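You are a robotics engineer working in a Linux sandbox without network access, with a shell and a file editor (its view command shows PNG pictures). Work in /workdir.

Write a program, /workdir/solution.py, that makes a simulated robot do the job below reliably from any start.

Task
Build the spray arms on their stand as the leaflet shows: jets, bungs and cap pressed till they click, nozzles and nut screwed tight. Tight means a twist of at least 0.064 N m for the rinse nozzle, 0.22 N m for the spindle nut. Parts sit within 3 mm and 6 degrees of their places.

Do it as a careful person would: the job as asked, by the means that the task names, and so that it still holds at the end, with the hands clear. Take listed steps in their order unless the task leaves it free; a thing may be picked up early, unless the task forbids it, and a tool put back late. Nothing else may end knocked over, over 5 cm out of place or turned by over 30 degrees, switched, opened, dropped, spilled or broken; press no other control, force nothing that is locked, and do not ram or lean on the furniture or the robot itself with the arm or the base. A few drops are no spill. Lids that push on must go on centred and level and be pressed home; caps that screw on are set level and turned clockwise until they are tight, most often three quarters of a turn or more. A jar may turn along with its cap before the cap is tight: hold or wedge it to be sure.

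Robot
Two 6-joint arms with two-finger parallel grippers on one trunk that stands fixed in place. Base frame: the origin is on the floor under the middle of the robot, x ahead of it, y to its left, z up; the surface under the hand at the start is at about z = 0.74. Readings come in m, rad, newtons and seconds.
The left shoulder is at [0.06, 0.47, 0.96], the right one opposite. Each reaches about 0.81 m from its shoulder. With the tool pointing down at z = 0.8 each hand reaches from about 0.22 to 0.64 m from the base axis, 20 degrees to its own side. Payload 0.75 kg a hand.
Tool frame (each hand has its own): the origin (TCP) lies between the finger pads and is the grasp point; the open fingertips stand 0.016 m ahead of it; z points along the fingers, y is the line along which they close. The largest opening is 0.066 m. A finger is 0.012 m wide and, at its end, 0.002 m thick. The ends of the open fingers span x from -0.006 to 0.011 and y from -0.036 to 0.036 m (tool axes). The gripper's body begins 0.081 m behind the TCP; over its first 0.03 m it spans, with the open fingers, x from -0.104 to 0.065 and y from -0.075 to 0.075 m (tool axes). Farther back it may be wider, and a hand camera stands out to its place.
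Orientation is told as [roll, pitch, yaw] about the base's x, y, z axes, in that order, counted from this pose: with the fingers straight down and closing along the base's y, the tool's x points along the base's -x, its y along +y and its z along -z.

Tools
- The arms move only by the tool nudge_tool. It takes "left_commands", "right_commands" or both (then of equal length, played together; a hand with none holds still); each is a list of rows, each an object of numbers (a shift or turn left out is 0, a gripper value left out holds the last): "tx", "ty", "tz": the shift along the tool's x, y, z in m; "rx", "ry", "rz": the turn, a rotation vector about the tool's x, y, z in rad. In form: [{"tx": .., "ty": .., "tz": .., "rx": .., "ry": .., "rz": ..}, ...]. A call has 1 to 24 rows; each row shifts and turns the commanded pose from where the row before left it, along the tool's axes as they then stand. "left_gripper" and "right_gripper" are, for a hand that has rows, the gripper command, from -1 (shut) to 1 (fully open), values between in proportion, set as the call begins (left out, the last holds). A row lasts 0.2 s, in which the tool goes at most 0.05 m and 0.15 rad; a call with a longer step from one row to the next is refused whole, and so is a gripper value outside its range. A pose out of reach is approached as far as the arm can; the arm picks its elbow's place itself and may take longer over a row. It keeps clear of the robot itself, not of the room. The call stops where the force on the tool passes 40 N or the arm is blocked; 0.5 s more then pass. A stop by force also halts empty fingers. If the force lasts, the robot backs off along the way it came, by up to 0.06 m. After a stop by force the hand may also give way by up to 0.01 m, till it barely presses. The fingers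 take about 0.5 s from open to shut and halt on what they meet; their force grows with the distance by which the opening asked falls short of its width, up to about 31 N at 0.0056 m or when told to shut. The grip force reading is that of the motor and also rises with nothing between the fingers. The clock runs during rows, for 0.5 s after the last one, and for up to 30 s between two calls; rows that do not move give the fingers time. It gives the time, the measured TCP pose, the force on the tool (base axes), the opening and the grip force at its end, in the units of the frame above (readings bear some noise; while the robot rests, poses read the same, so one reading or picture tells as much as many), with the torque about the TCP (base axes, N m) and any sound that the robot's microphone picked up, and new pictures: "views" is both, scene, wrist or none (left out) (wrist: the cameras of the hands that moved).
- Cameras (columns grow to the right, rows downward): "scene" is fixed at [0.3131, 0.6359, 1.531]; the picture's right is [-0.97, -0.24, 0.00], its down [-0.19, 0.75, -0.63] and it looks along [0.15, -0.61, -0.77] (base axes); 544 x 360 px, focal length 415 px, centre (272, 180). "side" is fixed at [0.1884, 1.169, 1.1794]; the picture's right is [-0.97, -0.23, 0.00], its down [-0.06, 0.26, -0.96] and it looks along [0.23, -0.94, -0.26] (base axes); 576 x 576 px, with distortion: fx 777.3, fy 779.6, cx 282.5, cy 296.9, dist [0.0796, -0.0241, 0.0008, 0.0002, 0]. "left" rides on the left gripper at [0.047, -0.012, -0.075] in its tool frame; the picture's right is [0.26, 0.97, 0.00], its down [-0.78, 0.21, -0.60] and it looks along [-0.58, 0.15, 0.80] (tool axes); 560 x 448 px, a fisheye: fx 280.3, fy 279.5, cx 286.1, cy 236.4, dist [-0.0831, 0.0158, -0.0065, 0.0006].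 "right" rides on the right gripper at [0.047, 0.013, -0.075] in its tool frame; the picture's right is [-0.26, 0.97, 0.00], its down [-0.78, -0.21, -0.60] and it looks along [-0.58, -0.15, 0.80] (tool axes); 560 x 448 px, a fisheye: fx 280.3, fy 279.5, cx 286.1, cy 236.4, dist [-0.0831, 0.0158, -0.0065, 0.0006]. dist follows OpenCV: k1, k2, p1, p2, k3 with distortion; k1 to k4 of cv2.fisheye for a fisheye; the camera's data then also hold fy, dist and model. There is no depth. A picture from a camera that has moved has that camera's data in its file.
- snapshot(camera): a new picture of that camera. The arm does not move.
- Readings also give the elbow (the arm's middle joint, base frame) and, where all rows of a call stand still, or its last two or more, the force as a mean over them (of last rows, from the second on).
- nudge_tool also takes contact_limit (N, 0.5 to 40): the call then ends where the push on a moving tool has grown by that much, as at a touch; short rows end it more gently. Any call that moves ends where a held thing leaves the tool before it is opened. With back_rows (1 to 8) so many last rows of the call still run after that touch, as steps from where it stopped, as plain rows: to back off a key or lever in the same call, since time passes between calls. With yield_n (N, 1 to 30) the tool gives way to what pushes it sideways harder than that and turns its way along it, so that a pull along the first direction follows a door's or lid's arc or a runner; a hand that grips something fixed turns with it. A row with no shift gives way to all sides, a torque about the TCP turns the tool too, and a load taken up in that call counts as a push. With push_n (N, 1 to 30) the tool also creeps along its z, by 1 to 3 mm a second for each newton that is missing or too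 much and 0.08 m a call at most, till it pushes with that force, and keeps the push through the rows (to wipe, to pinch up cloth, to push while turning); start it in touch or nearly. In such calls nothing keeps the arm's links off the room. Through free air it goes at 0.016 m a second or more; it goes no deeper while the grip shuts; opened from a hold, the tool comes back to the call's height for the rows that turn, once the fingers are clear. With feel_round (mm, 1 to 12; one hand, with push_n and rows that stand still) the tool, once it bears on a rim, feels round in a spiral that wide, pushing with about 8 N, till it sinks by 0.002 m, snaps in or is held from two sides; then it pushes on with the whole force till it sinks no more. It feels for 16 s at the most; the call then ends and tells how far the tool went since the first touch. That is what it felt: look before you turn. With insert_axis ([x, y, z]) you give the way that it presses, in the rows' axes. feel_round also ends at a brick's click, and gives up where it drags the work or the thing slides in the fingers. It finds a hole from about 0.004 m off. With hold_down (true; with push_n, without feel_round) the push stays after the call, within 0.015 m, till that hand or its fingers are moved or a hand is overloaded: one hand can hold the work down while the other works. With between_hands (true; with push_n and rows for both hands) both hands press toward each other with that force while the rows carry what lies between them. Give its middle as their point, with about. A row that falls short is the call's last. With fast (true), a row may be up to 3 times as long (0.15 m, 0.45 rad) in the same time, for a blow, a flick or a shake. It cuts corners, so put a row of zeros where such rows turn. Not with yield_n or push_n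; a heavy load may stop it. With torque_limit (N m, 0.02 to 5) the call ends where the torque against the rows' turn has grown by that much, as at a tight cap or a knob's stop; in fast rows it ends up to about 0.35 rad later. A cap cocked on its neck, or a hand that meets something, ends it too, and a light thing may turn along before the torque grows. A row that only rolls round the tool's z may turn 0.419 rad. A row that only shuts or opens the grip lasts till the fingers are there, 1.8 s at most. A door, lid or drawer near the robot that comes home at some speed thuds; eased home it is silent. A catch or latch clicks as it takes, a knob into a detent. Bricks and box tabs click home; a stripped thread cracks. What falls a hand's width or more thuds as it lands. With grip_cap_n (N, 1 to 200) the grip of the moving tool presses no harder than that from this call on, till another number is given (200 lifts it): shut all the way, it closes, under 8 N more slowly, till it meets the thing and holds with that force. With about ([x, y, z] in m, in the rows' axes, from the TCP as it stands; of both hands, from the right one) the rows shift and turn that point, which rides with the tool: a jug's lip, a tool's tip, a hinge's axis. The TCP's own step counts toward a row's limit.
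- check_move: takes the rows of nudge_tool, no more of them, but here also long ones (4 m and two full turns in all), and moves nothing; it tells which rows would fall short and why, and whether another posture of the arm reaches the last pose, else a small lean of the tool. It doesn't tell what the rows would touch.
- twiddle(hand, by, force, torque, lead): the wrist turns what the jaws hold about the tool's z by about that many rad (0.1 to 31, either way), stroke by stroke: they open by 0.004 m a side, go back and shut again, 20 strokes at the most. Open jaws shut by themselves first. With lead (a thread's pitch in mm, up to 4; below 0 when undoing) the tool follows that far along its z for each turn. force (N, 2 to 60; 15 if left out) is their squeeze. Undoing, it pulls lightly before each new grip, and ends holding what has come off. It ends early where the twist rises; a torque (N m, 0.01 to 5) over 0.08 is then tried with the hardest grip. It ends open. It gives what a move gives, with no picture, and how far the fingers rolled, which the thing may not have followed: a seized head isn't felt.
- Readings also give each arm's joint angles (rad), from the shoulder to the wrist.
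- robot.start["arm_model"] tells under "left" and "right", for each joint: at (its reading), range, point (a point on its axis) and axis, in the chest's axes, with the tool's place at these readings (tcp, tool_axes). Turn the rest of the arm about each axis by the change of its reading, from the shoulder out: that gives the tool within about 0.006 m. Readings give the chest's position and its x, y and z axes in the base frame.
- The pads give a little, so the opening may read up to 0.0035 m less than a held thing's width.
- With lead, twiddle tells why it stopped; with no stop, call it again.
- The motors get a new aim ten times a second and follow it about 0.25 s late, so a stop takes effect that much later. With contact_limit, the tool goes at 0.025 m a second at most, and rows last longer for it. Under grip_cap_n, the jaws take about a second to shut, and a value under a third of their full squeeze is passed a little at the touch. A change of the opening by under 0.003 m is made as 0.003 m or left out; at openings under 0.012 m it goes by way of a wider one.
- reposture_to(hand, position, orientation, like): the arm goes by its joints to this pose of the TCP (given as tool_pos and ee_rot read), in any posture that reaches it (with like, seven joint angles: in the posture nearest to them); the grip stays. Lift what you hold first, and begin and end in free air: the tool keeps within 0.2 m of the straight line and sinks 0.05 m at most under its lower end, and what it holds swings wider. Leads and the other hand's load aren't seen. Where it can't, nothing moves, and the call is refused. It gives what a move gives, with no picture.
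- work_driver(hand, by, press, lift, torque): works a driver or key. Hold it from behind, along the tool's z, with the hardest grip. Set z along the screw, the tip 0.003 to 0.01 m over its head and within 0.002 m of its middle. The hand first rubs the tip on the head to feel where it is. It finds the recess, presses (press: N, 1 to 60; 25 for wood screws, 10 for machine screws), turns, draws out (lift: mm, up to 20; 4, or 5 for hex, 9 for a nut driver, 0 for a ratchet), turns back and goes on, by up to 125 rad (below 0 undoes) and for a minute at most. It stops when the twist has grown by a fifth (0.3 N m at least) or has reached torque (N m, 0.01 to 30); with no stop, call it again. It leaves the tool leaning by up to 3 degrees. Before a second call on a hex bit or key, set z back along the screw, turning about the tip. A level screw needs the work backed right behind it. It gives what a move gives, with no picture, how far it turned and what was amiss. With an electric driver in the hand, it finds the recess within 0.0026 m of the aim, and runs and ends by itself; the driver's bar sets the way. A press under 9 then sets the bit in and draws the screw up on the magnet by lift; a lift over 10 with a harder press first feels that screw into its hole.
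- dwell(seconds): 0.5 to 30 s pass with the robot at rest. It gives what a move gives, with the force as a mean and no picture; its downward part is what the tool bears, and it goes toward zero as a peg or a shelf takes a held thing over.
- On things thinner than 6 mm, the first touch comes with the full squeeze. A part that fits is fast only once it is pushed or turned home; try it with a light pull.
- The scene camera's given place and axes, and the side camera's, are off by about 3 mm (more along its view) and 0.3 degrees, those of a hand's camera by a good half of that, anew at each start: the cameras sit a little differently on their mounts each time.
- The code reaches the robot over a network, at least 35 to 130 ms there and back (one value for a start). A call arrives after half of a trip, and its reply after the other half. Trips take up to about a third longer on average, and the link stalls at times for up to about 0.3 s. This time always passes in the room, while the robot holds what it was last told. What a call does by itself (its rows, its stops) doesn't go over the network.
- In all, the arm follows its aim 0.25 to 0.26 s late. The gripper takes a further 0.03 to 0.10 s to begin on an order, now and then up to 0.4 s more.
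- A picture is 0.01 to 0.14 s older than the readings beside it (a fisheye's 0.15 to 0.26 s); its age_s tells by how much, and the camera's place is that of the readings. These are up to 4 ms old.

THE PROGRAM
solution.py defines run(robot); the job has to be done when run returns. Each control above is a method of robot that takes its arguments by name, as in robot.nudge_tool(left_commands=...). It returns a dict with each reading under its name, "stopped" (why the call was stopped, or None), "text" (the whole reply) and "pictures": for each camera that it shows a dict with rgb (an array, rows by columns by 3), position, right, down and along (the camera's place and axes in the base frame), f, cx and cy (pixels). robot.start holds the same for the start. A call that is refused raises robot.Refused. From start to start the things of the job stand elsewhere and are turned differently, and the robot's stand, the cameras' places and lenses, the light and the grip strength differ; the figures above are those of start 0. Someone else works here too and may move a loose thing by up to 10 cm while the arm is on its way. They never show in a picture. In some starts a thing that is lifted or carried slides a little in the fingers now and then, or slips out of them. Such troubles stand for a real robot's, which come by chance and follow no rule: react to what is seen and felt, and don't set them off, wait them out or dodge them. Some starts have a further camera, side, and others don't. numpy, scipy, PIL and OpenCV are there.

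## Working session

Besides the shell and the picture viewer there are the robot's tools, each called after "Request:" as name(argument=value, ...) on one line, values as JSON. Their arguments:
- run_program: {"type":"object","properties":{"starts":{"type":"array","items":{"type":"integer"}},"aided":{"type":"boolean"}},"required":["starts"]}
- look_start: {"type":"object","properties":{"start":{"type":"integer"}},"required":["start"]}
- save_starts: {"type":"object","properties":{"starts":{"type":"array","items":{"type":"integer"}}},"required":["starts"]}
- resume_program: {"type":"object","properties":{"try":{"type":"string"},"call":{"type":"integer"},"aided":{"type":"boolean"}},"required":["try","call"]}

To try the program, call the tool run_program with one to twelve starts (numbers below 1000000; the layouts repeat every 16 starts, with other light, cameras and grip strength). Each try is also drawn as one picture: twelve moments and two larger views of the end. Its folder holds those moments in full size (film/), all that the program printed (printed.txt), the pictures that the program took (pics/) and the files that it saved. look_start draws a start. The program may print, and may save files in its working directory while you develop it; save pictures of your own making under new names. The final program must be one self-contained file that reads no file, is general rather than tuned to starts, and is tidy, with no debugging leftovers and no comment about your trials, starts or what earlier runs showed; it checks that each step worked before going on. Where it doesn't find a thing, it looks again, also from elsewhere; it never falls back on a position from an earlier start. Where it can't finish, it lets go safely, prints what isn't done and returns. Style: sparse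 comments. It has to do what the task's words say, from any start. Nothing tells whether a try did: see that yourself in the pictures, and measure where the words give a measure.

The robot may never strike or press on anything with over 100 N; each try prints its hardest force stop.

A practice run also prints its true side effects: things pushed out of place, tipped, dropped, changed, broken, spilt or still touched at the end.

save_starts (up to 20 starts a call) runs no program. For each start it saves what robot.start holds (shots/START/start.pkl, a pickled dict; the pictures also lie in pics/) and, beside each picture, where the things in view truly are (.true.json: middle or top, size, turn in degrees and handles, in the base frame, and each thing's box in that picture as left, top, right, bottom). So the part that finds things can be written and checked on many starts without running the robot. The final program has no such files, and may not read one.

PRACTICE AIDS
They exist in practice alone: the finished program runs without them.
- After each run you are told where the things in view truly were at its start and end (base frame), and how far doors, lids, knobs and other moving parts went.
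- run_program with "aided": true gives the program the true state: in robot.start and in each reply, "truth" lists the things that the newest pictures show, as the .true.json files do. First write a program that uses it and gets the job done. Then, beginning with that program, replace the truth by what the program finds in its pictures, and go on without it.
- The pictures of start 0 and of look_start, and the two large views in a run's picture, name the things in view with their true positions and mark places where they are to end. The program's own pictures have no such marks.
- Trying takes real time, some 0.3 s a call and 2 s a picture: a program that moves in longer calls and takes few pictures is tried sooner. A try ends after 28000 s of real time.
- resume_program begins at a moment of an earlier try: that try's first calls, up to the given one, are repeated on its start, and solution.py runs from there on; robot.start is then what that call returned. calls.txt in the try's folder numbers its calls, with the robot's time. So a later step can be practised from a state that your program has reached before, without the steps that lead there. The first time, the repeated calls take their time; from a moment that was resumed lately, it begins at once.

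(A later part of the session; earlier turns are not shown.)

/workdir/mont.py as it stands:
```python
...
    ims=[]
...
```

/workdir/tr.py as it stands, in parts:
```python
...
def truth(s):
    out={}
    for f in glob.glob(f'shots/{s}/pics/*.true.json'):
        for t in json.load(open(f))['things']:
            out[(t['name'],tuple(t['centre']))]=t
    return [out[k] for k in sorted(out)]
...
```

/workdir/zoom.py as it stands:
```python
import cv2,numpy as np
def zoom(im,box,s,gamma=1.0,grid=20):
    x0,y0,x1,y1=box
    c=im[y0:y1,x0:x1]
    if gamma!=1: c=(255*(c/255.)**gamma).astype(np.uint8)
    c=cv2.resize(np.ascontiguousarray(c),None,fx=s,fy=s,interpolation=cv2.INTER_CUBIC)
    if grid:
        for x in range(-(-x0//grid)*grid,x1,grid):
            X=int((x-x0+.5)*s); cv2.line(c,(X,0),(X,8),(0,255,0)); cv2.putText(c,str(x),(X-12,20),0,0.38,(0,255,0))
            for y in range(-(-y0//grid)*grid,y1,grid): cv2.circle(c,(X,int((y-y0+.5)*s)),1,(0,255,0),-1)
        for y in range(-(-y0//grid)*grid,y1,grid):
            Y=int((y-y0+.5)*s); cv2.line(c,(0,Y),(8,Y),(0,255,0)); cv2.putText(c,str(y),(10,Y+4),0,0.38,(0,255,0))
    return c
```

```bash
cd /workdir && cat src/c_eye.py dev.py kin.py cal1.py
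```

```text
FINGER = [np.array(piece) * MM for piece in (
    [(11, 0, 15.3), (2, 0, 15.3), (11, 2, 15.3), (2, 2, 15.3), (-6, 0, -8), (-21.5, 6, -55), (-21.5, 24, -55),
     (21, 5.4, -37.5), (22, 17, -36), (22, 6, -62), (22, 24, -62)],
    [(x, y, z) for y in (5.5, 24.5) for x, z in ((21, -38), (26, -43), (28, -49), (27.5, -55), (22, -61), (22, -85),
                                                   (-22, -85), (-22, -60))])]


class Eye:
    """A picture of a hand's fisheye camera. T is the camera's pose, mount its pose on the tool."""

    def __init__(self, picture, mount, opening):
        self.rgb = picture["rgb"].astype(np.float32)
        self.k = picture["dist"]
        self.f = np.array([picture["f"], picture["fy"]])
        self.c = np.array([picture["cx"], picture["cy"]])
        self.size = np.array(self.rgb.shape[1::-1])
        self.tone = cv2.GaussianBlur(255 * ((self.rgb + 6) / 261) ** 0.7, (0, 0), 0.6)
        self.mount, self.opening = mount, opening
        self.T = None
        self.distances = None
        self.mask_fingers()

    def mask_fingers(self):
        w, h = self.size
        rim = np.zeros((h, w), np.uint8)
        cv2.circle(rim, tuple(int(round(c)) for c in self.c), int(0.985 * self.f[0]), 1, -1)
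        rim[:2], rim[-2:], rim[:, :2], rim[:, -2:] = 0, 0, 0, 0
        fingers = np.zeros((h, w), np.uint8)
        t = np.linspace(0, 1, 12, endpoint=False)[None, :, None]
        for side in (-1, 1):
            for piece in FINGER:
                C = apply(inv(self.mount), (piece + EY * self.opening / 2) * (1, side, 1))
                C = C / np.maximum(C[:, 2:], 2 * MM) * (1, 1, 0) + EZ
                hull = C[cv2.convexHull(C[:, :2].astype(np.float32), returnPoints=False)[:, 0]]
                hull = unit(hull)
                outline = (hull[:, None] * (1 - t) + np.roll(hull, -1, 0)[:, None] * t).reshape(-1, 3)
                cv2.fillPoly(fingers, [np.round(self.pixels(outline)).astype(np.int32)], 1)
        self.rim = rim > 0
        self.room = cv2.distanceTransform(rim & (1 - fingers), cv2.DIST_L2, 3)

    def pixels(self, C):
        r = np.hypot(C[:, 0], C[:, 1]) + 1e-12
        t = np.arctan2(r, C[:, 2])
        return C[:, :2] * (t * self.stretch(np.minimum(t, 1.5)) / r)[:, None] * self.f + self.c

    def stretch(self, t):
        t2, k = t * t, self.k
        return 1 + t2 * (k[0] + t2 * (k[1] + t2 * (k[2] + t2 * k[3])))

    def project(self, P):
        return self.pixels(apply(inv(self.T), np.atleast_2d(P)))

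    def rays(self, uv):
        d = (np.atleast_2d(uv) - self.c) / self.f
        r = np.hypot(d[:, 0], d[:, 1]) + 1e-12
        t = r
        for _ in range(8):
            t = r / self.stretch(np.minimum(t, 1.5))
        return np.c_[d * (np.sin(t) / r)[:, None], np.cos(t)]

    def on_level(self, uv, z):
        d = self.rays(uv) @ self.T[:3, :3].T
        return self.T[:3, 3] + d * ((z - self.T[2, 3]) / np.minimum(d[:, 2], -1e-3))[:, None]

    @staticmethod
    def sample(image, uv):
        uv = np.asarray(uv, np.float32)
        grid = uv.reshape(len(uv), -1, 2)
        return cv2.remap(image, grid[..., 0], grid[..., 1], cv2.INTER_LINEAR).reshape(uv.shape[:-1] + image.shape[2:])

    def clear(self, uv, margin=3.0):
        return self.sample(self.room, uv) > margin if len(uv) else np.zeros(0, bool)

    def edge_distances(self):
        """For eight edge directions, each pixel's distance from the nearest edge of about that direction."""
        if self.distances is None:
            smooth = cv2.GaussianBlur(self.tone, (0, 0), 0.8)
            gx, gy = cv2.Sobel(smooth, cv2.CV_32F, 1, 0), cv2.Sobel(smooth, cv2.CV_32F, 0, 1)
            best = (gx * gx + gy * gy).argmax(2)[..., None]
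            gx, gy = (np.take_along_axis(g, best, 2)[..., 0] for g in (gx, gy))
            edge = cv2.Canny(gx.astype(np.int16), gy.astype(np.int16), 22, 48, L2gradient=True) > 0
            edge &= self.room > 2
            angle = np.arctan2(gy, gx)
            self.distances = np.array([
                cv2.distanceTransform((~(edge & (np.abs(wrap(angle - b * np.pi / 8, np.pi)) < 0.3))).astype(np.uint8),
                                      cv2.DIST_L2, 3) for b in range(8)])
        return self.distances

    def crossings(self, uv, normal, reach):
        """Offsets along the normals at which the colour changes most, and how strongly."""
        s = np.arange(-reach - 1, reach + 1.01, 0.5)
        line = uv[:, None] + normal[:, None] * s[None, :, None]
        side = (normal[:, ::-1] * (-1, 1))[:, None]
        profile = sum(self.sample(self.tone, line + k * side) for k in (-1, 0, 1)) / 3
        g = norm(profile[:, 2:] - profile[:, :-2], axis=2)
        a, b, c = g[:, :-2], g[:, 1:-1], g[:, 2:]
        peak = np.where((b >= a) & (b > c) & (self.sample(self.room, line[:, 2:-2]) > 1.5), b, 0)
        top = np.argsort(-peak, 1)[:, :3]
        offset = s[2:-2] + 0.25 * (a - c) / np.minimum(a - 2 * b + c, -1e-6)
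        return np.take_along_axis(offset, top, 1), np.take_along_axis(peak, top, 1)


class Sight:
    """The visible edges of a shape in a picture; pose(x) is the shape's pose in the camera's frame."""

    def __init__(self, eye, shape, pose, covers=lambda x: ()):
        self.eye, self.shape, self.pose, self.covers = eye, shape, pose, covers

    def select(self, x):
        T = self.pose(x)
        origin = inv(T)[:3, 3]
        P, D, W = self.shape.edges(origin)
        C = apply(T, P)
        uv = self.eye.pixels(C)
        keep = self.eye.clear(uv) & (C[:, 2] > 5 * MM)
        keep[keep] = ~self.shape.hides(origin, P[keep])
        for shape, U in self.covers(x):
            U = inv(U)
            keep[keep] = ~shape.hides(U[:3, 3], apply(U, C[keep]), 0.6 * MM)
        t = self.eye.pixels(apply(T, P + 1e-4 * D)) - uv
        keep &= norm(t, axis=1) * norm(C, axis=1) > 0.15 * 1e-4 * self.eye.f[0]
        self.P, self.weight, self.normal = P[keep], W[keep], unit(t[keep])[:, ::-1] * (1, -1)
        return len(self.P)

    def pixels(self, x):
        return self.eye.pixels(apply(self.pose(x), self.P))

    def slopes(self, x, steps):
        uv = self.pixels(x)
        return uv, np.stack([(self.pixels(x + d) - uv) / norm(d) for d in np.diag(steps)], 2)


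class Fit:
    """Lays the edges of shapes on pictures. The unknowns x start at zero and have the given spread."""

    def __init__(self, sights, spread):
        self.sights = sights
        self.prior = np.diag(np.square(spread)) if np.ndim(spread) == 1 else spread
        self.steps = np.full(len(self.prior), 1e-5)
        self.x = np.zeros(len(self.prior))
        self.cov, self.share, self.count, self.rms = self.prior, 0.0, 0, np.inf

    def search(self, rounds=2, tries=2500):
        """Rough search over the whole spread."""
        rng = np.random.default_rng(0)
        information = np.linalg.inv(self.prior)
        root = np.linalg.cholesky(self.prior)
        for k in range(rounds):
            terms = []
            for s in self.sights:
                if s.select(self.x):
                    pick = rng.permutation(len(s.P))[:160]
                    uv, J = s.slopes(self.x, self.steps)
                    bins = np.round(np.arctan2(s.normal[:, 1], s.normal[:, 0]) * 8 / np.pi).astype(int) % 8
                    terms.append((s.eye, uv[pick], J[pick].astype(np.float32), bins[pick],
                                  s.weight[pick] * len(s.P) / len(pick)))
            if not terms:
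                return self
            total = sum(t[4].sum() for t in terms)
            X = self.x + rng.standard_normal((tries, len(self.x))) @ root.T * (1.0 if k == 0 else 0.35)
            X[0] = self.x
            for cap in (9, 6, 4, 3, 2.5):
                cost = 0.0015 * np.einsum("ij,jk,ik->i", X, information, X)
                for eye, uv, J, bins, weight in terms:
                    at = uv[:, :, None] + 0.5 + J @ (X - self.x).T.astype(np.float32)
                    u = np.clip(at[:, 0], 0, eye.size[0] - 1).astype(int)
                    v = np.clip(at[:, 1], 0, eye.size[1] - 1).astype(int)
                    d = np.minimum(eye.edge_distances()[bins[:, None], v, u] / cap, 1)
                    cost = cost + weight @ np.where(eye.room[v, u] > 2, d, 0.75) / total
                best = X[np.argsort(cost)[:25]]
                local = np.cov(best.T) + 0.002 * self.prior
                noise = rng.standard_normal((tries // 3, len(self.x))) @ np.linalg.cholesky(np.atleast_2d(local)).T
                X = np.vstack([best, best[rng.integers(0, 25, len(noise))] + 0.4 * noise])
            self.x = best[0]
        return self

    def refine(self, reaches=(5, 3, 2)):
        information = np.linalg.inv(self.prior)
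        for reach in reaches:
            seen = [s for s in self.sights if s.select(self.x)]
            if not seen:
                self.share, self.count = 0.0, 0
                return self
            found = []
            for s in seen:
                uv, J = s.slopes(self.x, self.steps)
                found.append((np.einsum("ij,ijk->ik", s.normal, J), s.weight, *s.eye.crossings(uv, s.normal, reach)))
            J, weight, offset, strength = (np.concatenate(part) for part in zip(*found))
            rows, step = np.arange(len(J)), np.zeros(len(self.x))
            for scale in np.geomspace(0.7 * reach, max(0.22 * reach, 0.5), 5):
                miss = offset - (J @ step)[:, None]
                pick = (np.minimum(strength, 60) / (1 + (miss / scale) ** 2)).argmax(1)
                r, g = miss[rows, pick], strength[rows, pick]
                w = weight * np.clip((g - 3) / 12, 0, 1) / (1 + (r / scale) ** 2) ** 2 / max(scale, 0.8) ** 2
                H = J.T @ (J * w[:, None]) + information
                step = step + np.linalg.solve(H, J.T @ (w * r) - information @ (self.x + step))
            self.x = self.x + step
            hit = (np.abs(r) < 1.0) & (g > 5)
            self.cov, self.count = np.linalg.inv(H), int(hit.sum())
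            self.share = float(weight @ hit / weight.sum())
            self.rms = float(np.sqrt(np.mean(r[hit] ** 2))) if hit.any() else np.inf
            self.hits = np.split(hit, np.cumsum([len(s.P) for s in seen])[:-1])
            for s, h in zip(seen, self.hits):
                s.hit = h
        return self


import glob,pickle,time,sys
for _f in sorted(glob.glob('/workdir/src/[a-y]*.py')): exec(compile(open(_f).read(),_f,'exec'))
from mont import mont
from zoom import zoom
np.set_printoptions(precision=3,suppress=True,linewidth=200)
def tool_of(r,h): return frame(r[h+'_tool_pos'],Rotation.from_euler('xyz',r[h+'_ee_rot']).as_matrix()@DOWN)
def cam_of(p):
    U,_,V=np.linalg.svd(np.array([p['right'],p['down'],p['along']]).T); return frame(p['position'],U@V)
def eye_of(r,h):
    p=r['pictures'][h]; T=cam_of(p); e=Eye(p,inv(tool_of(r,h))@T,r[h+'_grip_width']); e.T=T; return e
def draw(fit,s=2,box=None,gamma=0.7,eye=None):
    eye=eye or fit.sights[0].eye
    im=eye.rgb[:,:,::-1].astype(np.uint8).copy()
    pts=[]
    for g in fit.sights:
        if g.eye is eye and g.select(fit.x):
            uv=g.pixels(fit.x); o,st=eye.crossings(uv,g.normal,2); hit=((np.abs(o)<1)&(st>5)).any(1); pts+=list(zip(uv,hit))
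    if box is None:
        U=np.array([p[0] for p in pts]) if pts else np.array([[0,0],[560,448]]); box=(*np.maximum(U.min(0)-15,0).astype(int),*np.minimum(U.max(0)+15,eye.size).astype(int))
    if s>20: s=s/max(box[2]-box[0],box[3]-box[1])
    im[(eye.room>0)&(eye.room<1.2)]=(255,128,0)
    c=zoom(im,box,s,gamma,0)
    for uv,hit in pts: cv2.circle(c,tuple(np.round((uv-box[:2]+.5)*s*4-2).astype(int)),4,(0,230,0) if hit else (0,0,255),-1,cv2.LINE_AA,2)
    return c
def bundle(shape_fn,G,free,fits,reaches=(4,3,3,2,2,1.5),which=0,gp=3.0):
    """refine geometry dict G (mm) over fits; sight `which` of each fit uses shape_fn(G)"""
    G=dict(G); n=len(free)
    for reach in reaches:
        sh=shape_fn(G); alt=[shape_fn({**G,k:G[k]+0.01}) for k in free]; data=[]
        for f in fits:
            ss=f.sights if which is None else [f.sights[which]]
            for s in ss: s.shape=sh
            f.refine((reach,))
            rows=[]
            for s in ss:
                if not s.select(f.x): continue
                T=s.pose(f.x); o=inv(T)[:3,3]; P0=sh.edges(o)[0]
                idx=np.array([np.argmin(norm(P0-p,axis=1)) for p in s.P])
                uv,J=s.slopes(f.x,f.steps); J=np.einsum('ij,ijk->ik',s.normal,J)
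                Jg=[]
                for a in alt:
                    Pa=a.edges(o)[0]
                    Jg.append(((s.eye.pixels(apply(T,Pa[idx]))-uv)*s.normal).sum(1)/0.01 if len(Pa)==len(P0) else np.zeros(len(idx)))
                rows.append((J,np.array(Jg).T,s.weight,*s.eye.crossings(uv,s.normal,reach)))
            if rows: data.append([np.concatenate(p) for p in zip(*rows)]+[np.linalg.inv(f.prior),np.zeros(len(f.x))])
        dg=np.zeros(n)
        for scale in np.geomspace(.7*reach,max(.2*reach,.45),5):
            H=np.eye(n)/gp**2; b=-dg/gp**2; keep=[];allr=[]
            for d in data:
                J,Jg,W,off,stg,I,dx=d; miss=off-(J@dx+Jg@dg)[:,None]; pick=(np.minimum(stg,60)/(1+(miss/scale)**2)).argmax(1); ar=np.arange(len(J))
                r=miss[ar,pick]; w=W*np.clip((stg[ar,pick]-3)/12,0,1)/(1+(r/scale)**2)**2
                A=np.linalg.inv(J.T@(J*w[:,None])+I); B=J.T@(Jg*w[:,None]); c=J.T@(w*r)
                H+=Jg.T@(Jg*w[:,None])-B.T@A@B; b+=Jg.T@(w*r)-B.T@A@c; keep.append((A,B,c)); allr.append(r)
            s_=np.linalg.solve(H,b); dg+=s_
            for d,(A,B,c) in zip(data,keep): d[6]=d[6]+A@(c-B@s_)
        for k,v in zip(free,dg): G[k]+=v
        allr=np.concatenate(allr)
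    print('median |r|',np.median(np.abs(allr)),'inl',np.mean(np.abs(allr)<1))
    print({k:round(float(v),2) for k,v in G.items()}); print('sd',{k:round(float(v),2) for k,v in zip(free,np.sqrt(np.diag(np.linalg.inv(H))))})
    return G
import numpy as np
from scipy.spatial.transform import Rotation as Rot
R0=np.diag([-1.,1,-1])
def rot(rpy): return Rot.from_euler('xyz',rpy).as_matrix()@R0
def rv(v): return Rot.from_rotvec(v).as_matrix()
def vr(R): return Rot.from_matrix(R).as_rotvec()
J6=[0,1,3,4,5,6]
class Kin:
    def __init__(s,m,chest):
        s.at=np.array(m['at'])[J6]; s.pt=np.array(m['point'])[J6]+chest; a=np.array(m['axis'])[J6]; s.ax=a/np.linalg.norm(a,axis=1)[:,None]
        s.tcp=np.array(m['tcp'])+chest; U,_,V=np.linalg.svd(np.array(m['tool_axes']).T); s.R=U@V; s.rng=np.array(m['range'])[J6]
    def fk(s,q,jac=False):
        R=np.eye(3); t=np.zeros(3); A=[];P=[]
        for i in range(6):
            A.append(R@s.ax[i]); P.append(R@s.pt[i]+t)
            Ri=rv(s.ax[i]*(q[i]-s.at[i])); t=t+R@(s.pt[i]-Ri@s.pt[i]); R=R@Ri
        p=R@s.tcp+t; Rt=R@s.R
        if not jac: return p,Rt
        A=np.array(A);P=np.array(P)
        return p,Rt,np.vstack([np.cross(A,p-P).T,A.T])
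    def ik(s,p,R,q):
        q=np.array(q,float)
        for _ in range(40):
            pp,RR,J=s.fk(q,True); e=np.r_[p-pp,vr(R@RR.T)]
            if np.abs(e).max()<1e-6: break
            d=np.linalg.solve(J.T@J+1e-5*np.eye(6),J.T@e); q+=d/max(1,np.abs(d).max()/0.3)
        return q
from dev import *
G=dict(ph=110,pb=110,pz=6,lowx=90,lowt=6,loww=21.5,lowo=22,lowz=30,lowe=40,lowi=17.5,highx=90,hight=6,highw=15.5,higho=16,highz=68,highe=78,highi=11.3,br=22,bz=19,btr=19.5,btz=22,sr=6,sz=92,tr=4.8,ttr=4,tz=122,z0=0)
def stand(G):
    g={k:v*MM for k,v in G.items()}; s=Shape(); h=g['ph']; z=g['pz']
    s.path([(h,h,z),(-h,h,z),(-h,-h,z),(h,-h,z),(h,h,z)],step=h/22)
    s.box((-h,-h,0),(h,h,z)); h=g['pb'];z0=g['z0']; s.path([(h,h,z0),(-h,h,z0),(-h,-h,z0),(h,-h,z0),(h,h,z0)],step=h/22,weight=0.4)
    for n,u,v in (('low',EX,EY),('high',EY,EX)):
        x,t,w,top,ear,inner,o=(g[n+k] for k in 'xtwzeio')
        for sg in (-1,1):
            P=lambda a,b,c:sg*u*(x+a*t)+v*b+EZ*c
            s.box(P(-1,-w,z),P(1,w,top))
            for b in (-1,1):
                s.box(P(-1,b*w,top),P(1,b*(inner+w)/2,(top+ear)/2))
                s.line(P(-1,b*o,ear),P(1,b*o,ear),t/2); s.line(P(-1,b*inner,top),P(1,b*inner,top),t/2); s.line(P(-1,b*w,z),P(1,b*w,z),t/2,0.5)
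            for a in (-1,1):
                s.line(P(a,-inner,top),P(a,inner,top),inner/4); s.line(P(a,-w,z),P(a,w,z),w/4,0.5)
                for b in (-1,1):
                    s.line(P(a,b*w,z),P(a,b*w,top),(top-z)/10); s.line(P(a,b*o,ear),P(a,b*inner,top),(ear-top)/2); s.line(P(a,b*o,ear),P(a,b*w,top),(ear-top)/2)
    s.circle(g['br'],z,weight=0.5);s.drum(g['br'],z,g['br'],g['bz'],n=3,weight=.5);s.circle(g['br'],g['bz'],n=24,weight=.5);s.circle(g['btr'],g['btz'],n=36);s.drum(g['btr'],g['bz'],g['btr'],g['btz'],n=0)
    s.drum(g['sr'],g['btz'],g['sr'],g['sz'],n=16,weight=.5);s.drum(g['tr'],g['sz'],g['tr'],g['tz']-MM,n=8,weight=.5);s.circle(g['ttr'],g['tz'],n=12); s.circle(g['sr'],g['sz'],n=12,weight=.5)
    return s
```

View /workdir/start0/pics/000_scene.png

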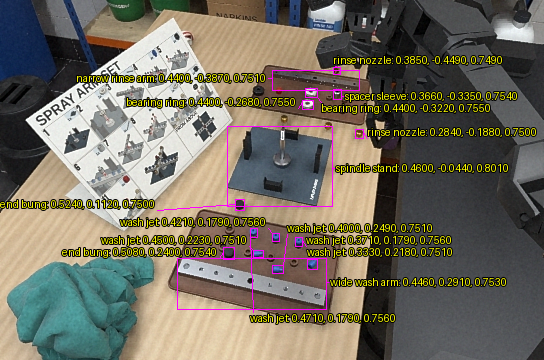

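```bash
cd /workdir && cat cal2.py cal3.py solution.py mont.py zoom.py tr.py; ls shots/0 shots/0/pics runs/005_start0 runs/005_start0/pics | head -80; ls v
```

```text
from cal1 import *
fits=[];meta=[]
old=pickle.load(open('poses.pkl','rb'));i=0
for s0 in (0,2,9):
    st,L=pickle.load(open(f'runs/005_start{s0}/log.pkl','rb'))
    t=[t for t in st['truth'] if 'stand' in t['name']][0]; TS=flat(*t['centre'][:2],TABLE,t['yaw']*DEG)
    sh=stand(G)
    for h in ('right','left'):
      for l in [l for l in L if l['r'].get('pictures') and l['hand']==h][:26]:
        e=eye_of(l['r'],h)
        f=Fit([Sight(e,sh,lambda x,e=e,TS=TS:inv(moved(e.T,x))@TS)],[.006]*3+[.05]*3); f.x=old[i][1].copy(); f.refine((6,4,3,2)); fits.append(f); meta.append(old[i][0]); i+=1
    del L
G=bundle(stand,G,[k for k in G if k not in('lowx','lowz')],fits[::2])
for f in fits: f.sights[0].shape=stand(G); f.refine((5,3,2,1.5))
print(np.percentile([f.share for f in fits],[0,10,50,100]))
pickle.dump([(m,f.x,f.cov) for m,f in zip(meta,fits)],open('poses.pkl','wb'))
# residual lens model per camera
for k in range(6):
    H=np.zeros((5,5));b=np.zeros(5)
    for f in fits[k*26:k*26+26]:
        s=f.sights[0]; s.select(f.x); uv,J=s.slopes(f.x,f.steps); J=np.einsum('ij,ijk->ik',s.normal,J); o,g=s.eye.crossings(uv,s.normal,2)
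        p=(np.minimum(g,60)/(1+(o/.6)**2)).argmax(1); r=o[np.arange(len(o)),p]; w=s.weight/(1+(r/.7)**2)**2*(g[np.arange(len(o)),p]>6)
        d=uv-s.eye.c; rr=(d**2).sum(1)/280**2; dn=(d*s.normal).sum(1)
        Jg=np.c_[dn/100,s.normal,dn*rr/100,d[:,0]*s.normal[:,0]/100]
        A=np.linalg.inv(J.T@(J*w[:,None])); B=J.T@(Jg*w[:,None]); H+=Jg.T@(Jg*w[:,None])-B.T@A@B; b+=Jg.T@(w*r)-B.T@A@J.T@(w*r)
    print(meta[k*26][:2],'f%,cx,cy,k1%,asp%',np.linalg.solve(H,b),np.sqrt(np.diag(np.linalg.inv(H)))*.5,np.mean([f.rms for f in fits[k*26:k*26+26]]))
o=np.argsort([f.share for f in fits])
mont([draw(fits[i],630) for i in o[:3]],'v/a.png',3)
from dev import *
from kin import Kin,J6
from plot import panel
D=pickle.load(open('poses.pkl','rb'))
ims=[]
for k in range(6):
    d=D[k*26:k*26+26]; h=d[0][0][1]; K=Kin(d[0][0][6],np.array([0,0,.96]))
    rows=[];qprev=None
    for (s0,h,r,pc,Rc,T,_),x,cov in d:
        q=np.array(r[h+'_joint angles'])[J6]; p,R,J=K.fk(q,True)
        Jc=J.copy(); Jc[:3]+=np.cross(J[3:].T,T[:3,3]-p).T
        qc=K.ik(pc,Rc,q); qm=K.ik(np.array(r[h+'_tool_pos']),tool_of(r,h)[:3,:3],q)
        # gravity torques: point masses
        ms=[(0.9,None),]
        el=np.array(r[h+'_elbow']); sh=K.pt[1]; w=p-0.2*R[:,2]
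        bodies=[(1,0.8,(sh+el)/2),(2,0.8,(el+w)/2),(5,0.9,p-0.11*R[:,2])]
        tau=np.zeros(6)
        for j in range(6):
            for last,m,c in bodies:
                if j<=last: tau[j]+=-(m*9.81)*(J[2,j]+np.cross(J[3:,j],c-p)[2])
        rows.append((x,cov,Jc,R,q,tau,qc-qm,T))
    def solve(feats):
        H=0;b=0;As=[]
        for x,cov,Jc,R,q,tau,e,T in rows:
            cols=[Jc/0.05*0.05**2]; cols=[Jc*0.04,np.vstack([R,np.zeros((3,3))])*0.002,np.vstack([np.zeros((3,3)),R])*0.003,np.eye(6)[:,[0,1,5]]*[.0004,.0004,.005]]
            if 'g' in feats: cols.append(Jc*tau*0.01)
            if 's' in feats: cols.append(Jc*np.tanh(tau/0.05)*0.01)
            if 'e' in feats: cols.append(Jc*np.tanh(e/0.004)*0.005)
            if 'q' in feats: cols.append(Jc*(q-rows[0][4])*0.02)
            if 'z' in feats: cols.append(np.r_[T[:3,3]-[.47,0,.77],0,0,0][:,None]*0.01)
            A=np.hstack(cols); W=np.linalg.inv(cov+np.diag([.0005]*3+[.002]*3)**2); H=H+A.T@W@A; b=b+A.T@W@x; As.append(A)
        th=np.linalg.solve(H+np.eye(len(b)),b); res=np.array([r[0]-A@th for r,A in zip(rows,As)])
        return th,res
    print(d[0][0][:2],'raw sd',np.array([r[0] for r in rows]).std(0)*[1e3,1e3,1e3,57,57,57],'meas sd',np.sqrt(np.diag(rows[0][1]))*[1e3,1e3,1e3,57,57,57])
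    for feats in ('','g','gs','ge','gq','gz','gseq'):
        th,res=solve(feats); print('  %-5s'%feats,res.std(0)*[1e3,1e3,1e3,57,57,57], 'off',(th[:6]*40).round(1),'mount',(th[6:9]*2).round(1),(th[15:]*10).round(1) if feats in('g','gz','ge') else '')
    dq=np.array([np.linalg.solve(r[2],r[0]) for r in rows])
import numpy as np, cv2, pickle
from scipy.spatial.transform import Rotation as Rot
R0=np.diag([-1.,1,-1])
def rot(rpy): return Rot.from_euler('xyz',rpy).as_matrix()@R0
def rv(v): return Rot.from_rotvec(v).as_matrix()
def pose(az,tilt,yaw):
    return rv(np.array([np.sin(az),-np.cos(az),0])*tilt)@rv([0,0,yaw])@R0
def run(robot):
    st=dict(robot.start)
    cmd={h:(np.array(st[h+'_tool_pos']),rot(st[h+'_ee_rot'])) for h in ('left','right')}
    log=[]
    def go(hand,p,Rg,views=None,hold=2,step=0.04,**k):
        P,R=cmd[hand]
        d=np.array(p)-P; w=Rot.from_matrix(R.T@Rg).as_rotvec()
        n=int(max(1,np.ceil(np.linalg.norm(d)/step),np.ceil(np.linalg.norm(w)/0.14)))
        rows=[]
        for i in range(n):
            Ri=R@Rot.from_rotvec(w*i/n).as_matrix()
            t=Ri.T@d/n
            rows.append(dict(zip(('tx','ty','tz','rx','ry','rz'),map(float,[*t,*(w/n)]))))
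        rows+=[{}]*hold
        kw={hand+'_commands':rows,**k}
        if views: kw['views']=views
        r=robot.nudge_tool(**kw); st.update(r)
        cmd[hand]=(np.array(p,float),Rg)
        log.append(dict(hand=hand,p=np.array(p,float),R=Rg,r=r))
        print(hand,'goal',np.round(p,4),'->',r[hand+'_tool_pos'],r[hand+'_ee_rot'],r['stopped'],r[hand+'_contact_force'],r[hand+'_grip_width'])
        return r
    S=np.array([t['centre'] for t in st['truth'] if 'stand' in t['name']][0])
    rng=np.random.default_rng(1)
    go('left',[0.25,0.35,1.0],R0); go('right',[0.25,-0.35,1.0],R0)
    for h,sg in (('right',-1),('left',1)):
        sh=np.array([0.06,0.47*sg,0.96]); az0=np.arctan2(S[1]-sh[1],S[0]-sh[0])
        n=0
        while n<26:
            p=np.array([S[0]+rng.uniform(-0.16,0.05),S[1]+rng.uniform(-0.13,0.13),rng.uniform(0.895,0.96)])
            yaw=az0*0.7+rng.uniform(-1,1)*1.0
            R=pose(yaw+rng.uniform(-0.6,0.6),rng.uniform(-0.3,0.5),yaw)
            if np.linalg.norm(p-0.2*R[:,2]-sh)>0.575: continue
            c=p+R@[0.047,0,-0.075]; a=R@[-0.58,0.15*sg,0.8]; d=S-[0,0,0.03]-c
            if d@a/np.linalg.norm(d)<0.85: continue
            go(h,p,R,'wrist' if n%6 else 'both'); n+=1
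        for g in (0.5,0,-0.5,-0.8,-1,1):
            go(h,[0.3,sg*0.2,0.95],R0,'wrist',hold=4,**{h+'_gripper':g})
        go(h,[0.25,sg*0.35,1.0],R0)
    pickle.dump((robot.start,log),open('log.pkl','wb'))
import sys, cv2, numpy as np
def mont(files,out,cols=2,scale=1.0,crop=None):
    ims=[]
    for f in files:
        im=cv2.imread(f) if isinstance(f,str) else f
        if crop: im=im[crop[1]:crop[3],crop[0]:crop[2]]
        im=cv2.resize(im,None,fx=scale,fy=scale,interpolation=cv2.INTER_CUBIC)
        ims.append(im)
    h=max(i.shape[0] for i in ims); w=max(i.shape[1] for i in ims)
    rows=(len(ims)+cols-1)//cols
    M=np.zeros((rows*h,cols*w,3),np.uint8)
    for k,im in enumerate(ims):
        M[(k//cols)*h:(k//cols)*h+im.shape[0],(k%cols)*w:(k%cols)*w+im.shape[1]]=im
    cv2.imwrite(out,M)
import cv2,numpy as np
def zoom(im,box,s,gamma=1.0,grid=20):
    x0,y0,x1,y1=box
    c=im[y0:y1,x0:x1]
    if gamma!=1: c=(255*(c/255.)**gamma).astype(np.uint8)
    c=cv2.resize(np.ascontiguousarray(c),None,fx=s,fy=s,interpolation=cv2.INTER_CUBIC)
    if grid:
        for x in range(-(-x0//grid)*grid,x1,grid):
            X=int((x-x0+.5)*s); cv2.line(c,(X,0),(X,8),(0,255,0)); cv2.putText(c,str(x),(X-12,20),0,0.38,(0,255,0))
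            for y in range(-(-y0//grid)*grid,y1,grid): cv2.circle(c,(X,int((y-y0+.5)*s)),1,(0,255,0),-1)
        for y in range(-(-y0//grid)*grid,y1,grid):
            Y=int((y-y0+.5)*s); cv2.line(c,(0,Y),(8,Y),(0,255,0)); cv2.putText(c,str(y),(10,Y+4),0,0.38,(0,255,0))
    return c
import json,glob
def truth(s):
    out={}
    for f in glob.glob(f'shots/{s}/pics/*.true.json'):
        for t in json.load(open(f))['things']:
            out[(t['name'],tuple(t['centre']))]=t
    return [out[k] for k in sorted(out)]
if __name__=='__main__':
    for s in range(16):
        print('---',s)
        for t in truth(s):
            print('  ',t['name'],t['centre'],t['yaw'],t['tilt'],t['foot_top_z'], {k:v for k,v in t.items() if k not in('name','centre','yaw','tilt','foot_top_z','box','size')} or '')
runs/005_start0:
calls.txt
film
film.png
log.pkl
pics
printed.txt
solution.py

runs/005_start0/pics:
000_left.json
000_left.png
000_right.json
000_right.png
000_scene.json
000_scene.png
000_side.json
000_side.png
003_right.json
003_right.png
003_scene.json
003_scene.png
004_right.json
004_right.png
005_right.json
005_right.png
007_right.json
007_right.png
008_right.json
008_right.png
009_right.json
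009_right.png
011_right.json
011_right.png
011_scene.json
011_scene.png
012_right.json
012_right.png
013_right.json
013_right.png
014_right.json
014_right.png
016_right.json
016_right.png
017_right.json
017_right.png
018_right.json
018_right.png
018_scene.json
018_scene.png
019_right.json
019_right.png
020_right.json
020_right.png
021_right.json
021_right.png
023_right.json
023_right.png
024_right.json
024_right.png
025_right.json
025_right.png
025_scene.json
025_scene.png
026_right.json
026_right.png
027_right.json
027_right.png
028_right.json
028_right.png
030_right.json
030_right.png
031_right.json
031_right.png
033_right.json
033_right.png
033_scene.json
033_scene.png
034_right.json
034_right.png
a.png
s0.png
scenes.png
sides.png
w.png
```

```bash
cd /workdir && python3 -c "
from tr import truth
import numpy as np,pickle
for s in range(16):
    T=truth(s); o=[]
    for t in T:
        n=t['name']; k={'wash jet':'J','end bung':'B','rinse nozzle':'N','bearing ring':'r','spacer sleeve':'S','spindle stand':'STAND','wide wash arm':'W','narrow rinse arm':'A'}[n]
        c=t['centre']
        if k=='r': continue
        if k in 'JBN' and abs(t['tilt'])<5 and t['foot_top_z'][0]>.7455: continue
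        o.append('%s(%d,%d%s%s)'%(k,c[0]*1e3,c[1]*1e3,',y%d'%t['yaw'] if k in('STAND',) else '',',t%d'%t['tilt'] if abs(t['tilt'])>5 else ''))
    print(s,' '.join(o))
st=pickle.load(open('shots/0/start.pkl','rb'))
print(st['arm_model']['left'])
print(st['text'][-600:] if 'text' in st else st.keys())
"; ls -la --time-style=full-iso runs/005_start*/log.pkl runs/005_start*/solution.py runs/005_start*/pics/003_right.png; head -5 runs/005_start0/calls.txt | cut -c1-200
```

```text
0 B(508,240) B(524,112) A(440,-387) N(284,-188) N(385,-449,t90) S(366,-335) STAND(460,-44,y-90) J(333,218,t90) J(400,249,t90) J(450,223,t90) W(446,291)
1 A(540,-337) N(442,-193) N(507,-391) S(422,-248) STAND(570,19,y-111) J(504,432,t90) J(565,293,t90) W(540,332)
2 B(625,130) A(440,-337) N(334,-140,t180) N(413,-160,t90) S(500,-218) STAND(465,33,y-95) J(415,394,t90) J(437,264,t90) W(440,332)
3 B(588,91) A(440,-387) N(380,-214) N(417,-423) S(500,-268) STAND(492,-65,y6) J(374,326,t102) J(474,362,t90) W(435,283)
4 B(416,282) A(440,-437) N(368,-264) N(395,-336) S(500,-318) STAND(480,-89,y34) J(336,201,t90) J(440,194,t90) J(491,191,t90) W(442,245)
5 A(440,-337) N(369,-155,t90) N(476,-159,t90) S(321,-194) STAND(485,6,y175) J(362,266,t90) J(421,396,t90) J(429,248,t90) W(431,313)
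6 B(511,413,t90) B(582,163) A(490,-337) N(561,-395) S(550,-218) STAND(503,-14,y-62) J(377,246,t90) J(461,405,t90) J(483,400,t90) W(490,332)
7 B(630,93) A(440,-387) N(315,-297) N(406,-197) S(500,-214) STAND(472,-25,y-85) J(480,344,t90) W(440,282)
8 A(490,-287) N(380,-190,t90) N(390,-247) S(492,-97) STAND(504,77,y6) J(434,324,t90) J(532,450,t180) J(534,327,t90) W(490,382)
9 B(527,193) A(434,-340) N(395,-161) N(401,-421,t180) S(504,-165) STAND(493,-7,y9) J(463,292,t90) J(467,394,t90) W(440,332)
10 B(514,392) B(653,135) A(532,-342) N(475,-408,t90) N(485,-247) S(567,-156) STAND(582,-14,y-89) J(448,293,t90) J(596,263,t90) W(540,332)
11 B(509,230) B(529,108,t90) A(440,-387) N(351,-250) N(500,-199) S(490,-274) STAND(502,-26,y-87) J(340,218,t90) J(437,366,t90) J(449,210,t90) W(447,284)
12 B(572,116) B(581,246,t90) A(485,-395) N(475,-195) N(532,-245) S(545,-185) STAND(543,-31,y-90) J(440,342,t90) J(445,206,t90) J(528,244,t90) W(490,282)
13 B(519,98) A(440,-387) N(360,-473,t180) N(395,-210) S(327,-332) STAND(514,-58,y-83) J(358,349,t180) J(471,356,t90) W(440,282)
14 B(509,236) B(518,148) A(440,-387) N(330,-237) N(474,-175,t180) S(500,-268) STAND(483,-19,y-10) J(336,210,t90) J(402,209,t90) W(446,289)
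15 B(612,304,t90) B(628,98,t10) A(540,-437) N(422,-336) N(538,-251) S(600,-318) STAND(611,-85,y-93) J(519,304,t90) J(557,187,t90) J(617,180,t90) W(540,224)
{'at': [1.04353, 0.14765, 0.0, 1.32645, 0.00017, 1.68302, 1.04022], 'range': [[-3.05433, 3.05433], [-1.81514, 1.22173], [0.0, 0.0], [0.03491, 3.10669], [-3.05433, 3.05433], [-1.8326, 2.19911], [-3.05433, 3.05433]], 'point': [[0.06, 0.47, -0.048], [0.06, 0.47, 0.0], [0.06, 0.47, 0.0], [0.1119, 0.3809, 0.288], [0.212, 0.2089, 0.3073], [0.2621, 0.1229, 0.3169], [0.2613, 0.1243, 0.2122]], 'axis': [[0.0, 0.0, -1.0], [0.8642, 0.5032, 0.0], [0.0, 0.0, 0.0], [0.8642, 0.5032, 0.0], [-0.5009, 0.8601, -0.0964], [0.8642, 0.5032, -0.0002], [0.0081, -0.0134, 0.9999]], 'slides': [False, False, False, False, False, False, False], 'tcp': [0.2606, 0.1256, 0.1172], 'tool_axes': [[-1.0, 0.0025, 0.0073], [0.0026, 0.9999, 0.0134], [-0.0073, 0.0134, -0.9999]]}
.7, -0.2]
left_ft_torque: [0.01, -0.05, 0.03]
left_grip_width: 0.0661
left_grip_force: 0.1
left_joint angles: [1.044, 0.148, 0.0, 1.326, 0.0, 1.682, 1.04]
left_elbow: [0.1121, 0.3811, 1.2479]
right_tool_pos: [0.322, -0.144, 1.0203]
right_ee_rot: [-0.011, 0.009, 0.005]
right_contact_force: [0.6, 0.3, -0.2]
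right_ft_torque: [-0.04, 0.0, -0.06]
right_grip_width: 0.0661
right_grip_force: 0.0
right_joint angles: [0.894, 0.213, 0.0, 1.426, 0.0, 1.515, 0.888]
right_elbow: [0.1359, -0.3749, 1.241]
chest position: [0.0001, -0.0001, 0.9602]
chest axes: [[1.0, 0.0, 0.0], [0.0, 1.0, 0.0], [0.0, 0.0, 1.0]]
-rw-r--r-- 1 agent agent 57478186 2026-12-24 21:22:15.671885749 +0000 runs/005_start0/log.pkl
-rw-r--r-- 1 agent agent   404000 1970-01-01 00:00:00.000000000 +0000 runs/005_start0/pics/003_right.png
-rw-r--r-- 1 agent agent     2317 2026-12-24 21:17:39.879117985 +0000 runs/005_start0/solution.py
-rw-r--r-- 1 agent agent 57478115 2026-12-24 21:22:32.227885749 +0000 runs/005_start2/log.pkl
-rw-r--r-- 1 agent agent   386273 1970-01-01 00:00:00.000000000 +0000 runs/005_start2/pics/003_right.png
-rw-r--r-- 1 agent agent     2317 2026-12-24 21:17:40.715930198 +0000 runs/005_start2/solution.py
-rw-r--r-- 1 agent agent 57478136 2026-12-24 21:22:06.027885749 +0000 runs/005_start9/log.pkl
-rw-r--r-- 1 agent agent   356186 1970-01-01 00:00:00.000000000 +0000 runs/005_start9/pics/003_right.png
-rw-r--r-- 1 agent agent     2317 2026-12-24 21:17:39.709831116 +0000 runs/005_start9/solution.py
1 2.3 s nudge_tool
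2 4.5 s nudge_tool
3 7.0 s nudge_tool
4 9.6 s nudge_tool
5 12.8 s nudge_tool
```

```bash
cd /workdir && python3 -c "
from mont import mont
import glob
fs=[sorted(glob.glob(f'shots/{s}/pics/*scene.png'))[0] for s in range(16)]
mont(fs,'v/a.png',4,0.9)
"
```

```text
(no output)
```

View /workdir/v/a.png

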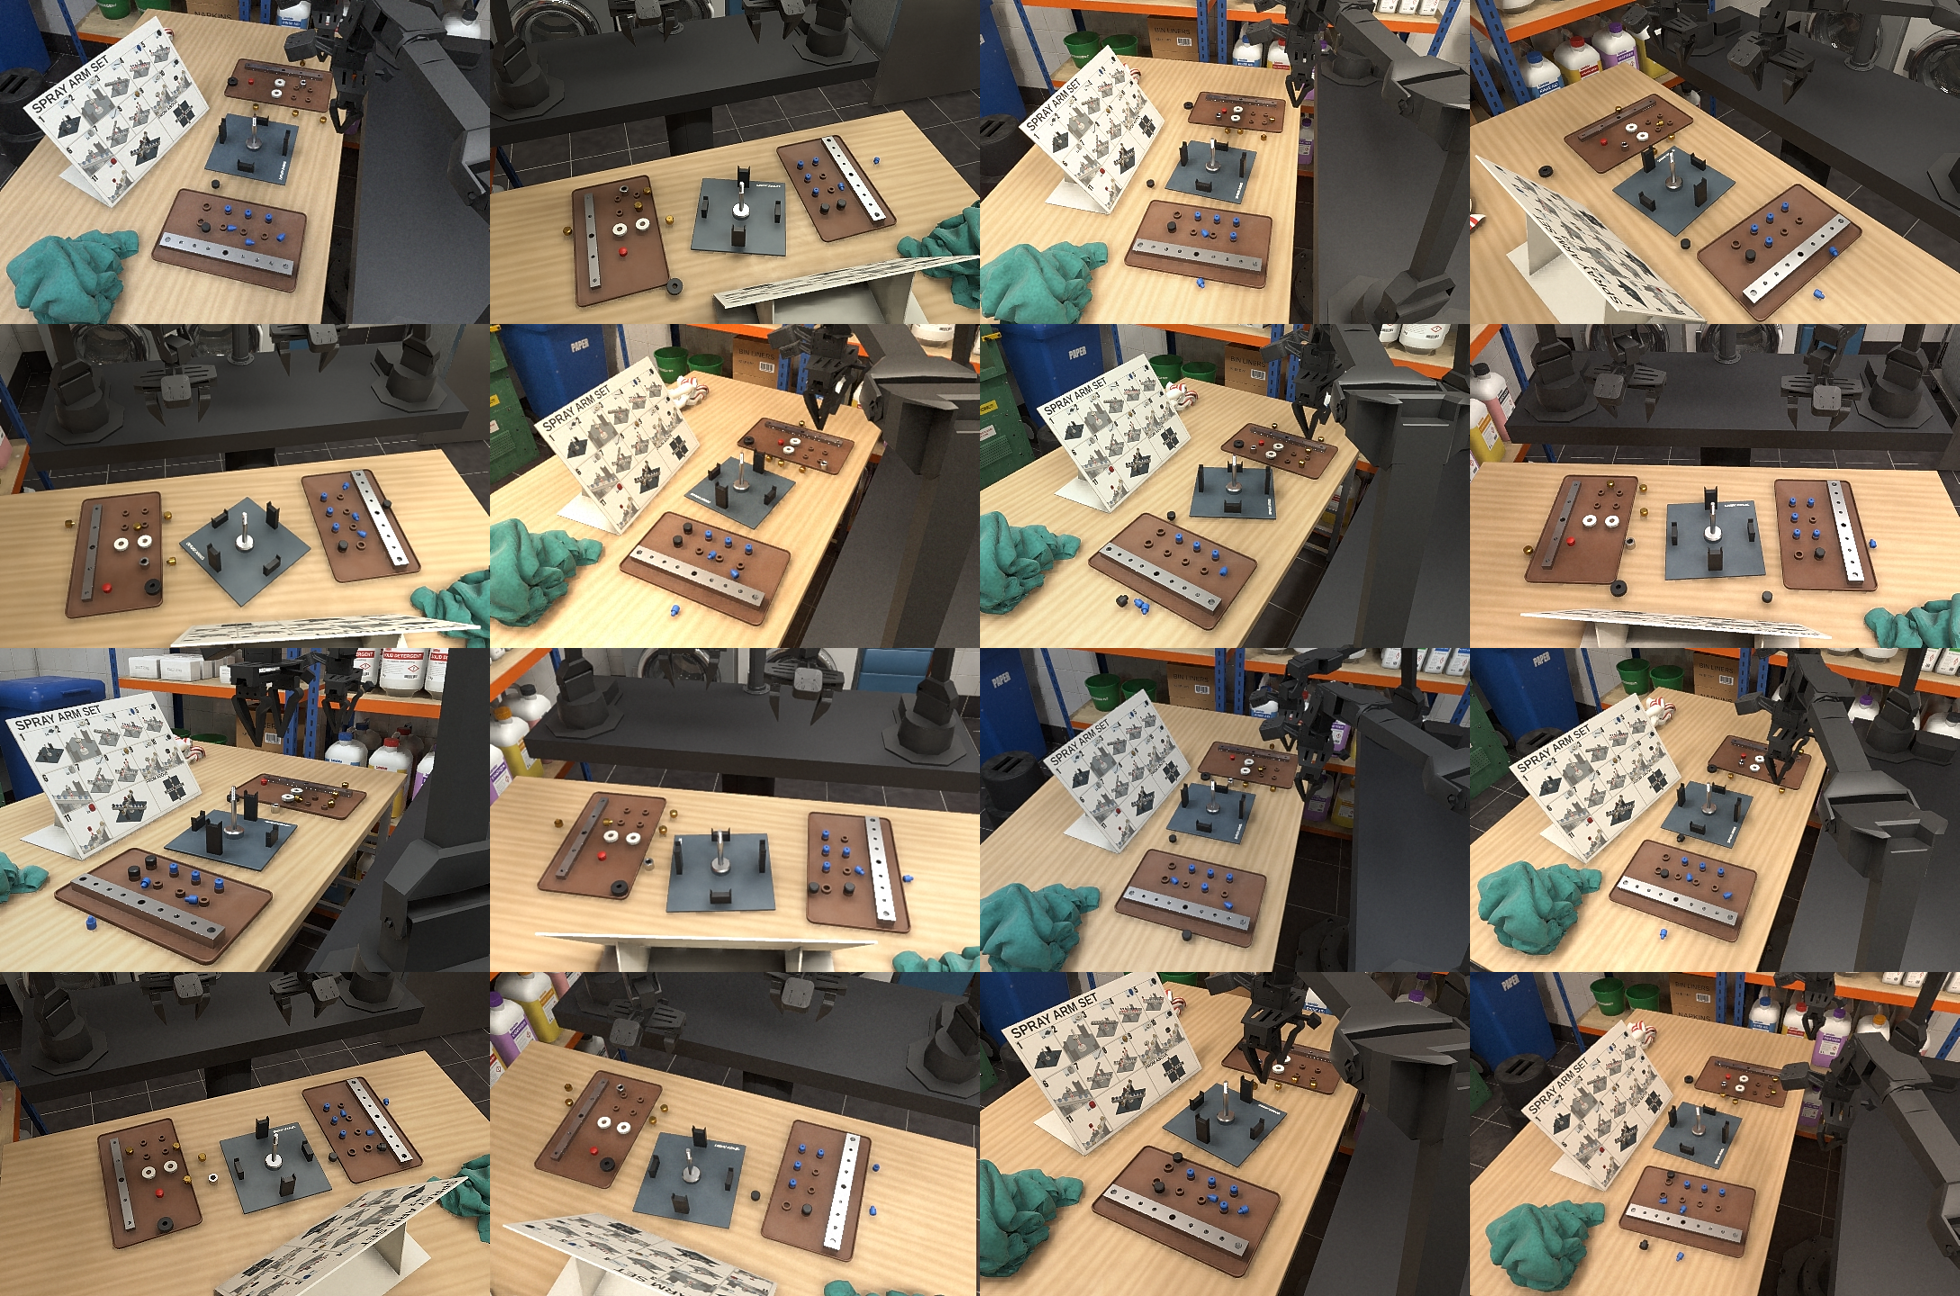

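```bash
cd /workdir
cat > t1.py <<'E'
from dev import *
out=[]
for s0 in (0,2,9):
    st,L=pickle.load(open(f'runs/005_start{s0}/log.pkl','rb'))
    for h in ('right','left'):
        ls=[l for l in L if l['r'].get('pictures') and l['hand']==h]
        for l in ls[26:]+ls[:26:5]:
            r=l['r']; out.append((s0,h,{k:r[k] for k in (h+'_tool_pos',h+'_ee_rot',h+'_grip_width')}|{'pictures':{h:r['pictures'][h]}}))
pickle.dump(out,open('fing.pkl','wb'))
ims=[zoom(o[2]['pictures'][o[1]]['rgb'][:,:,::-1],(0,150,560,448),1.75,0.5,40) for o in (out[5],out[1],out[2],out[17])]
mont(ims,'v/a.png',2)
E
python3 t1.py
```

```text
(no output)
```

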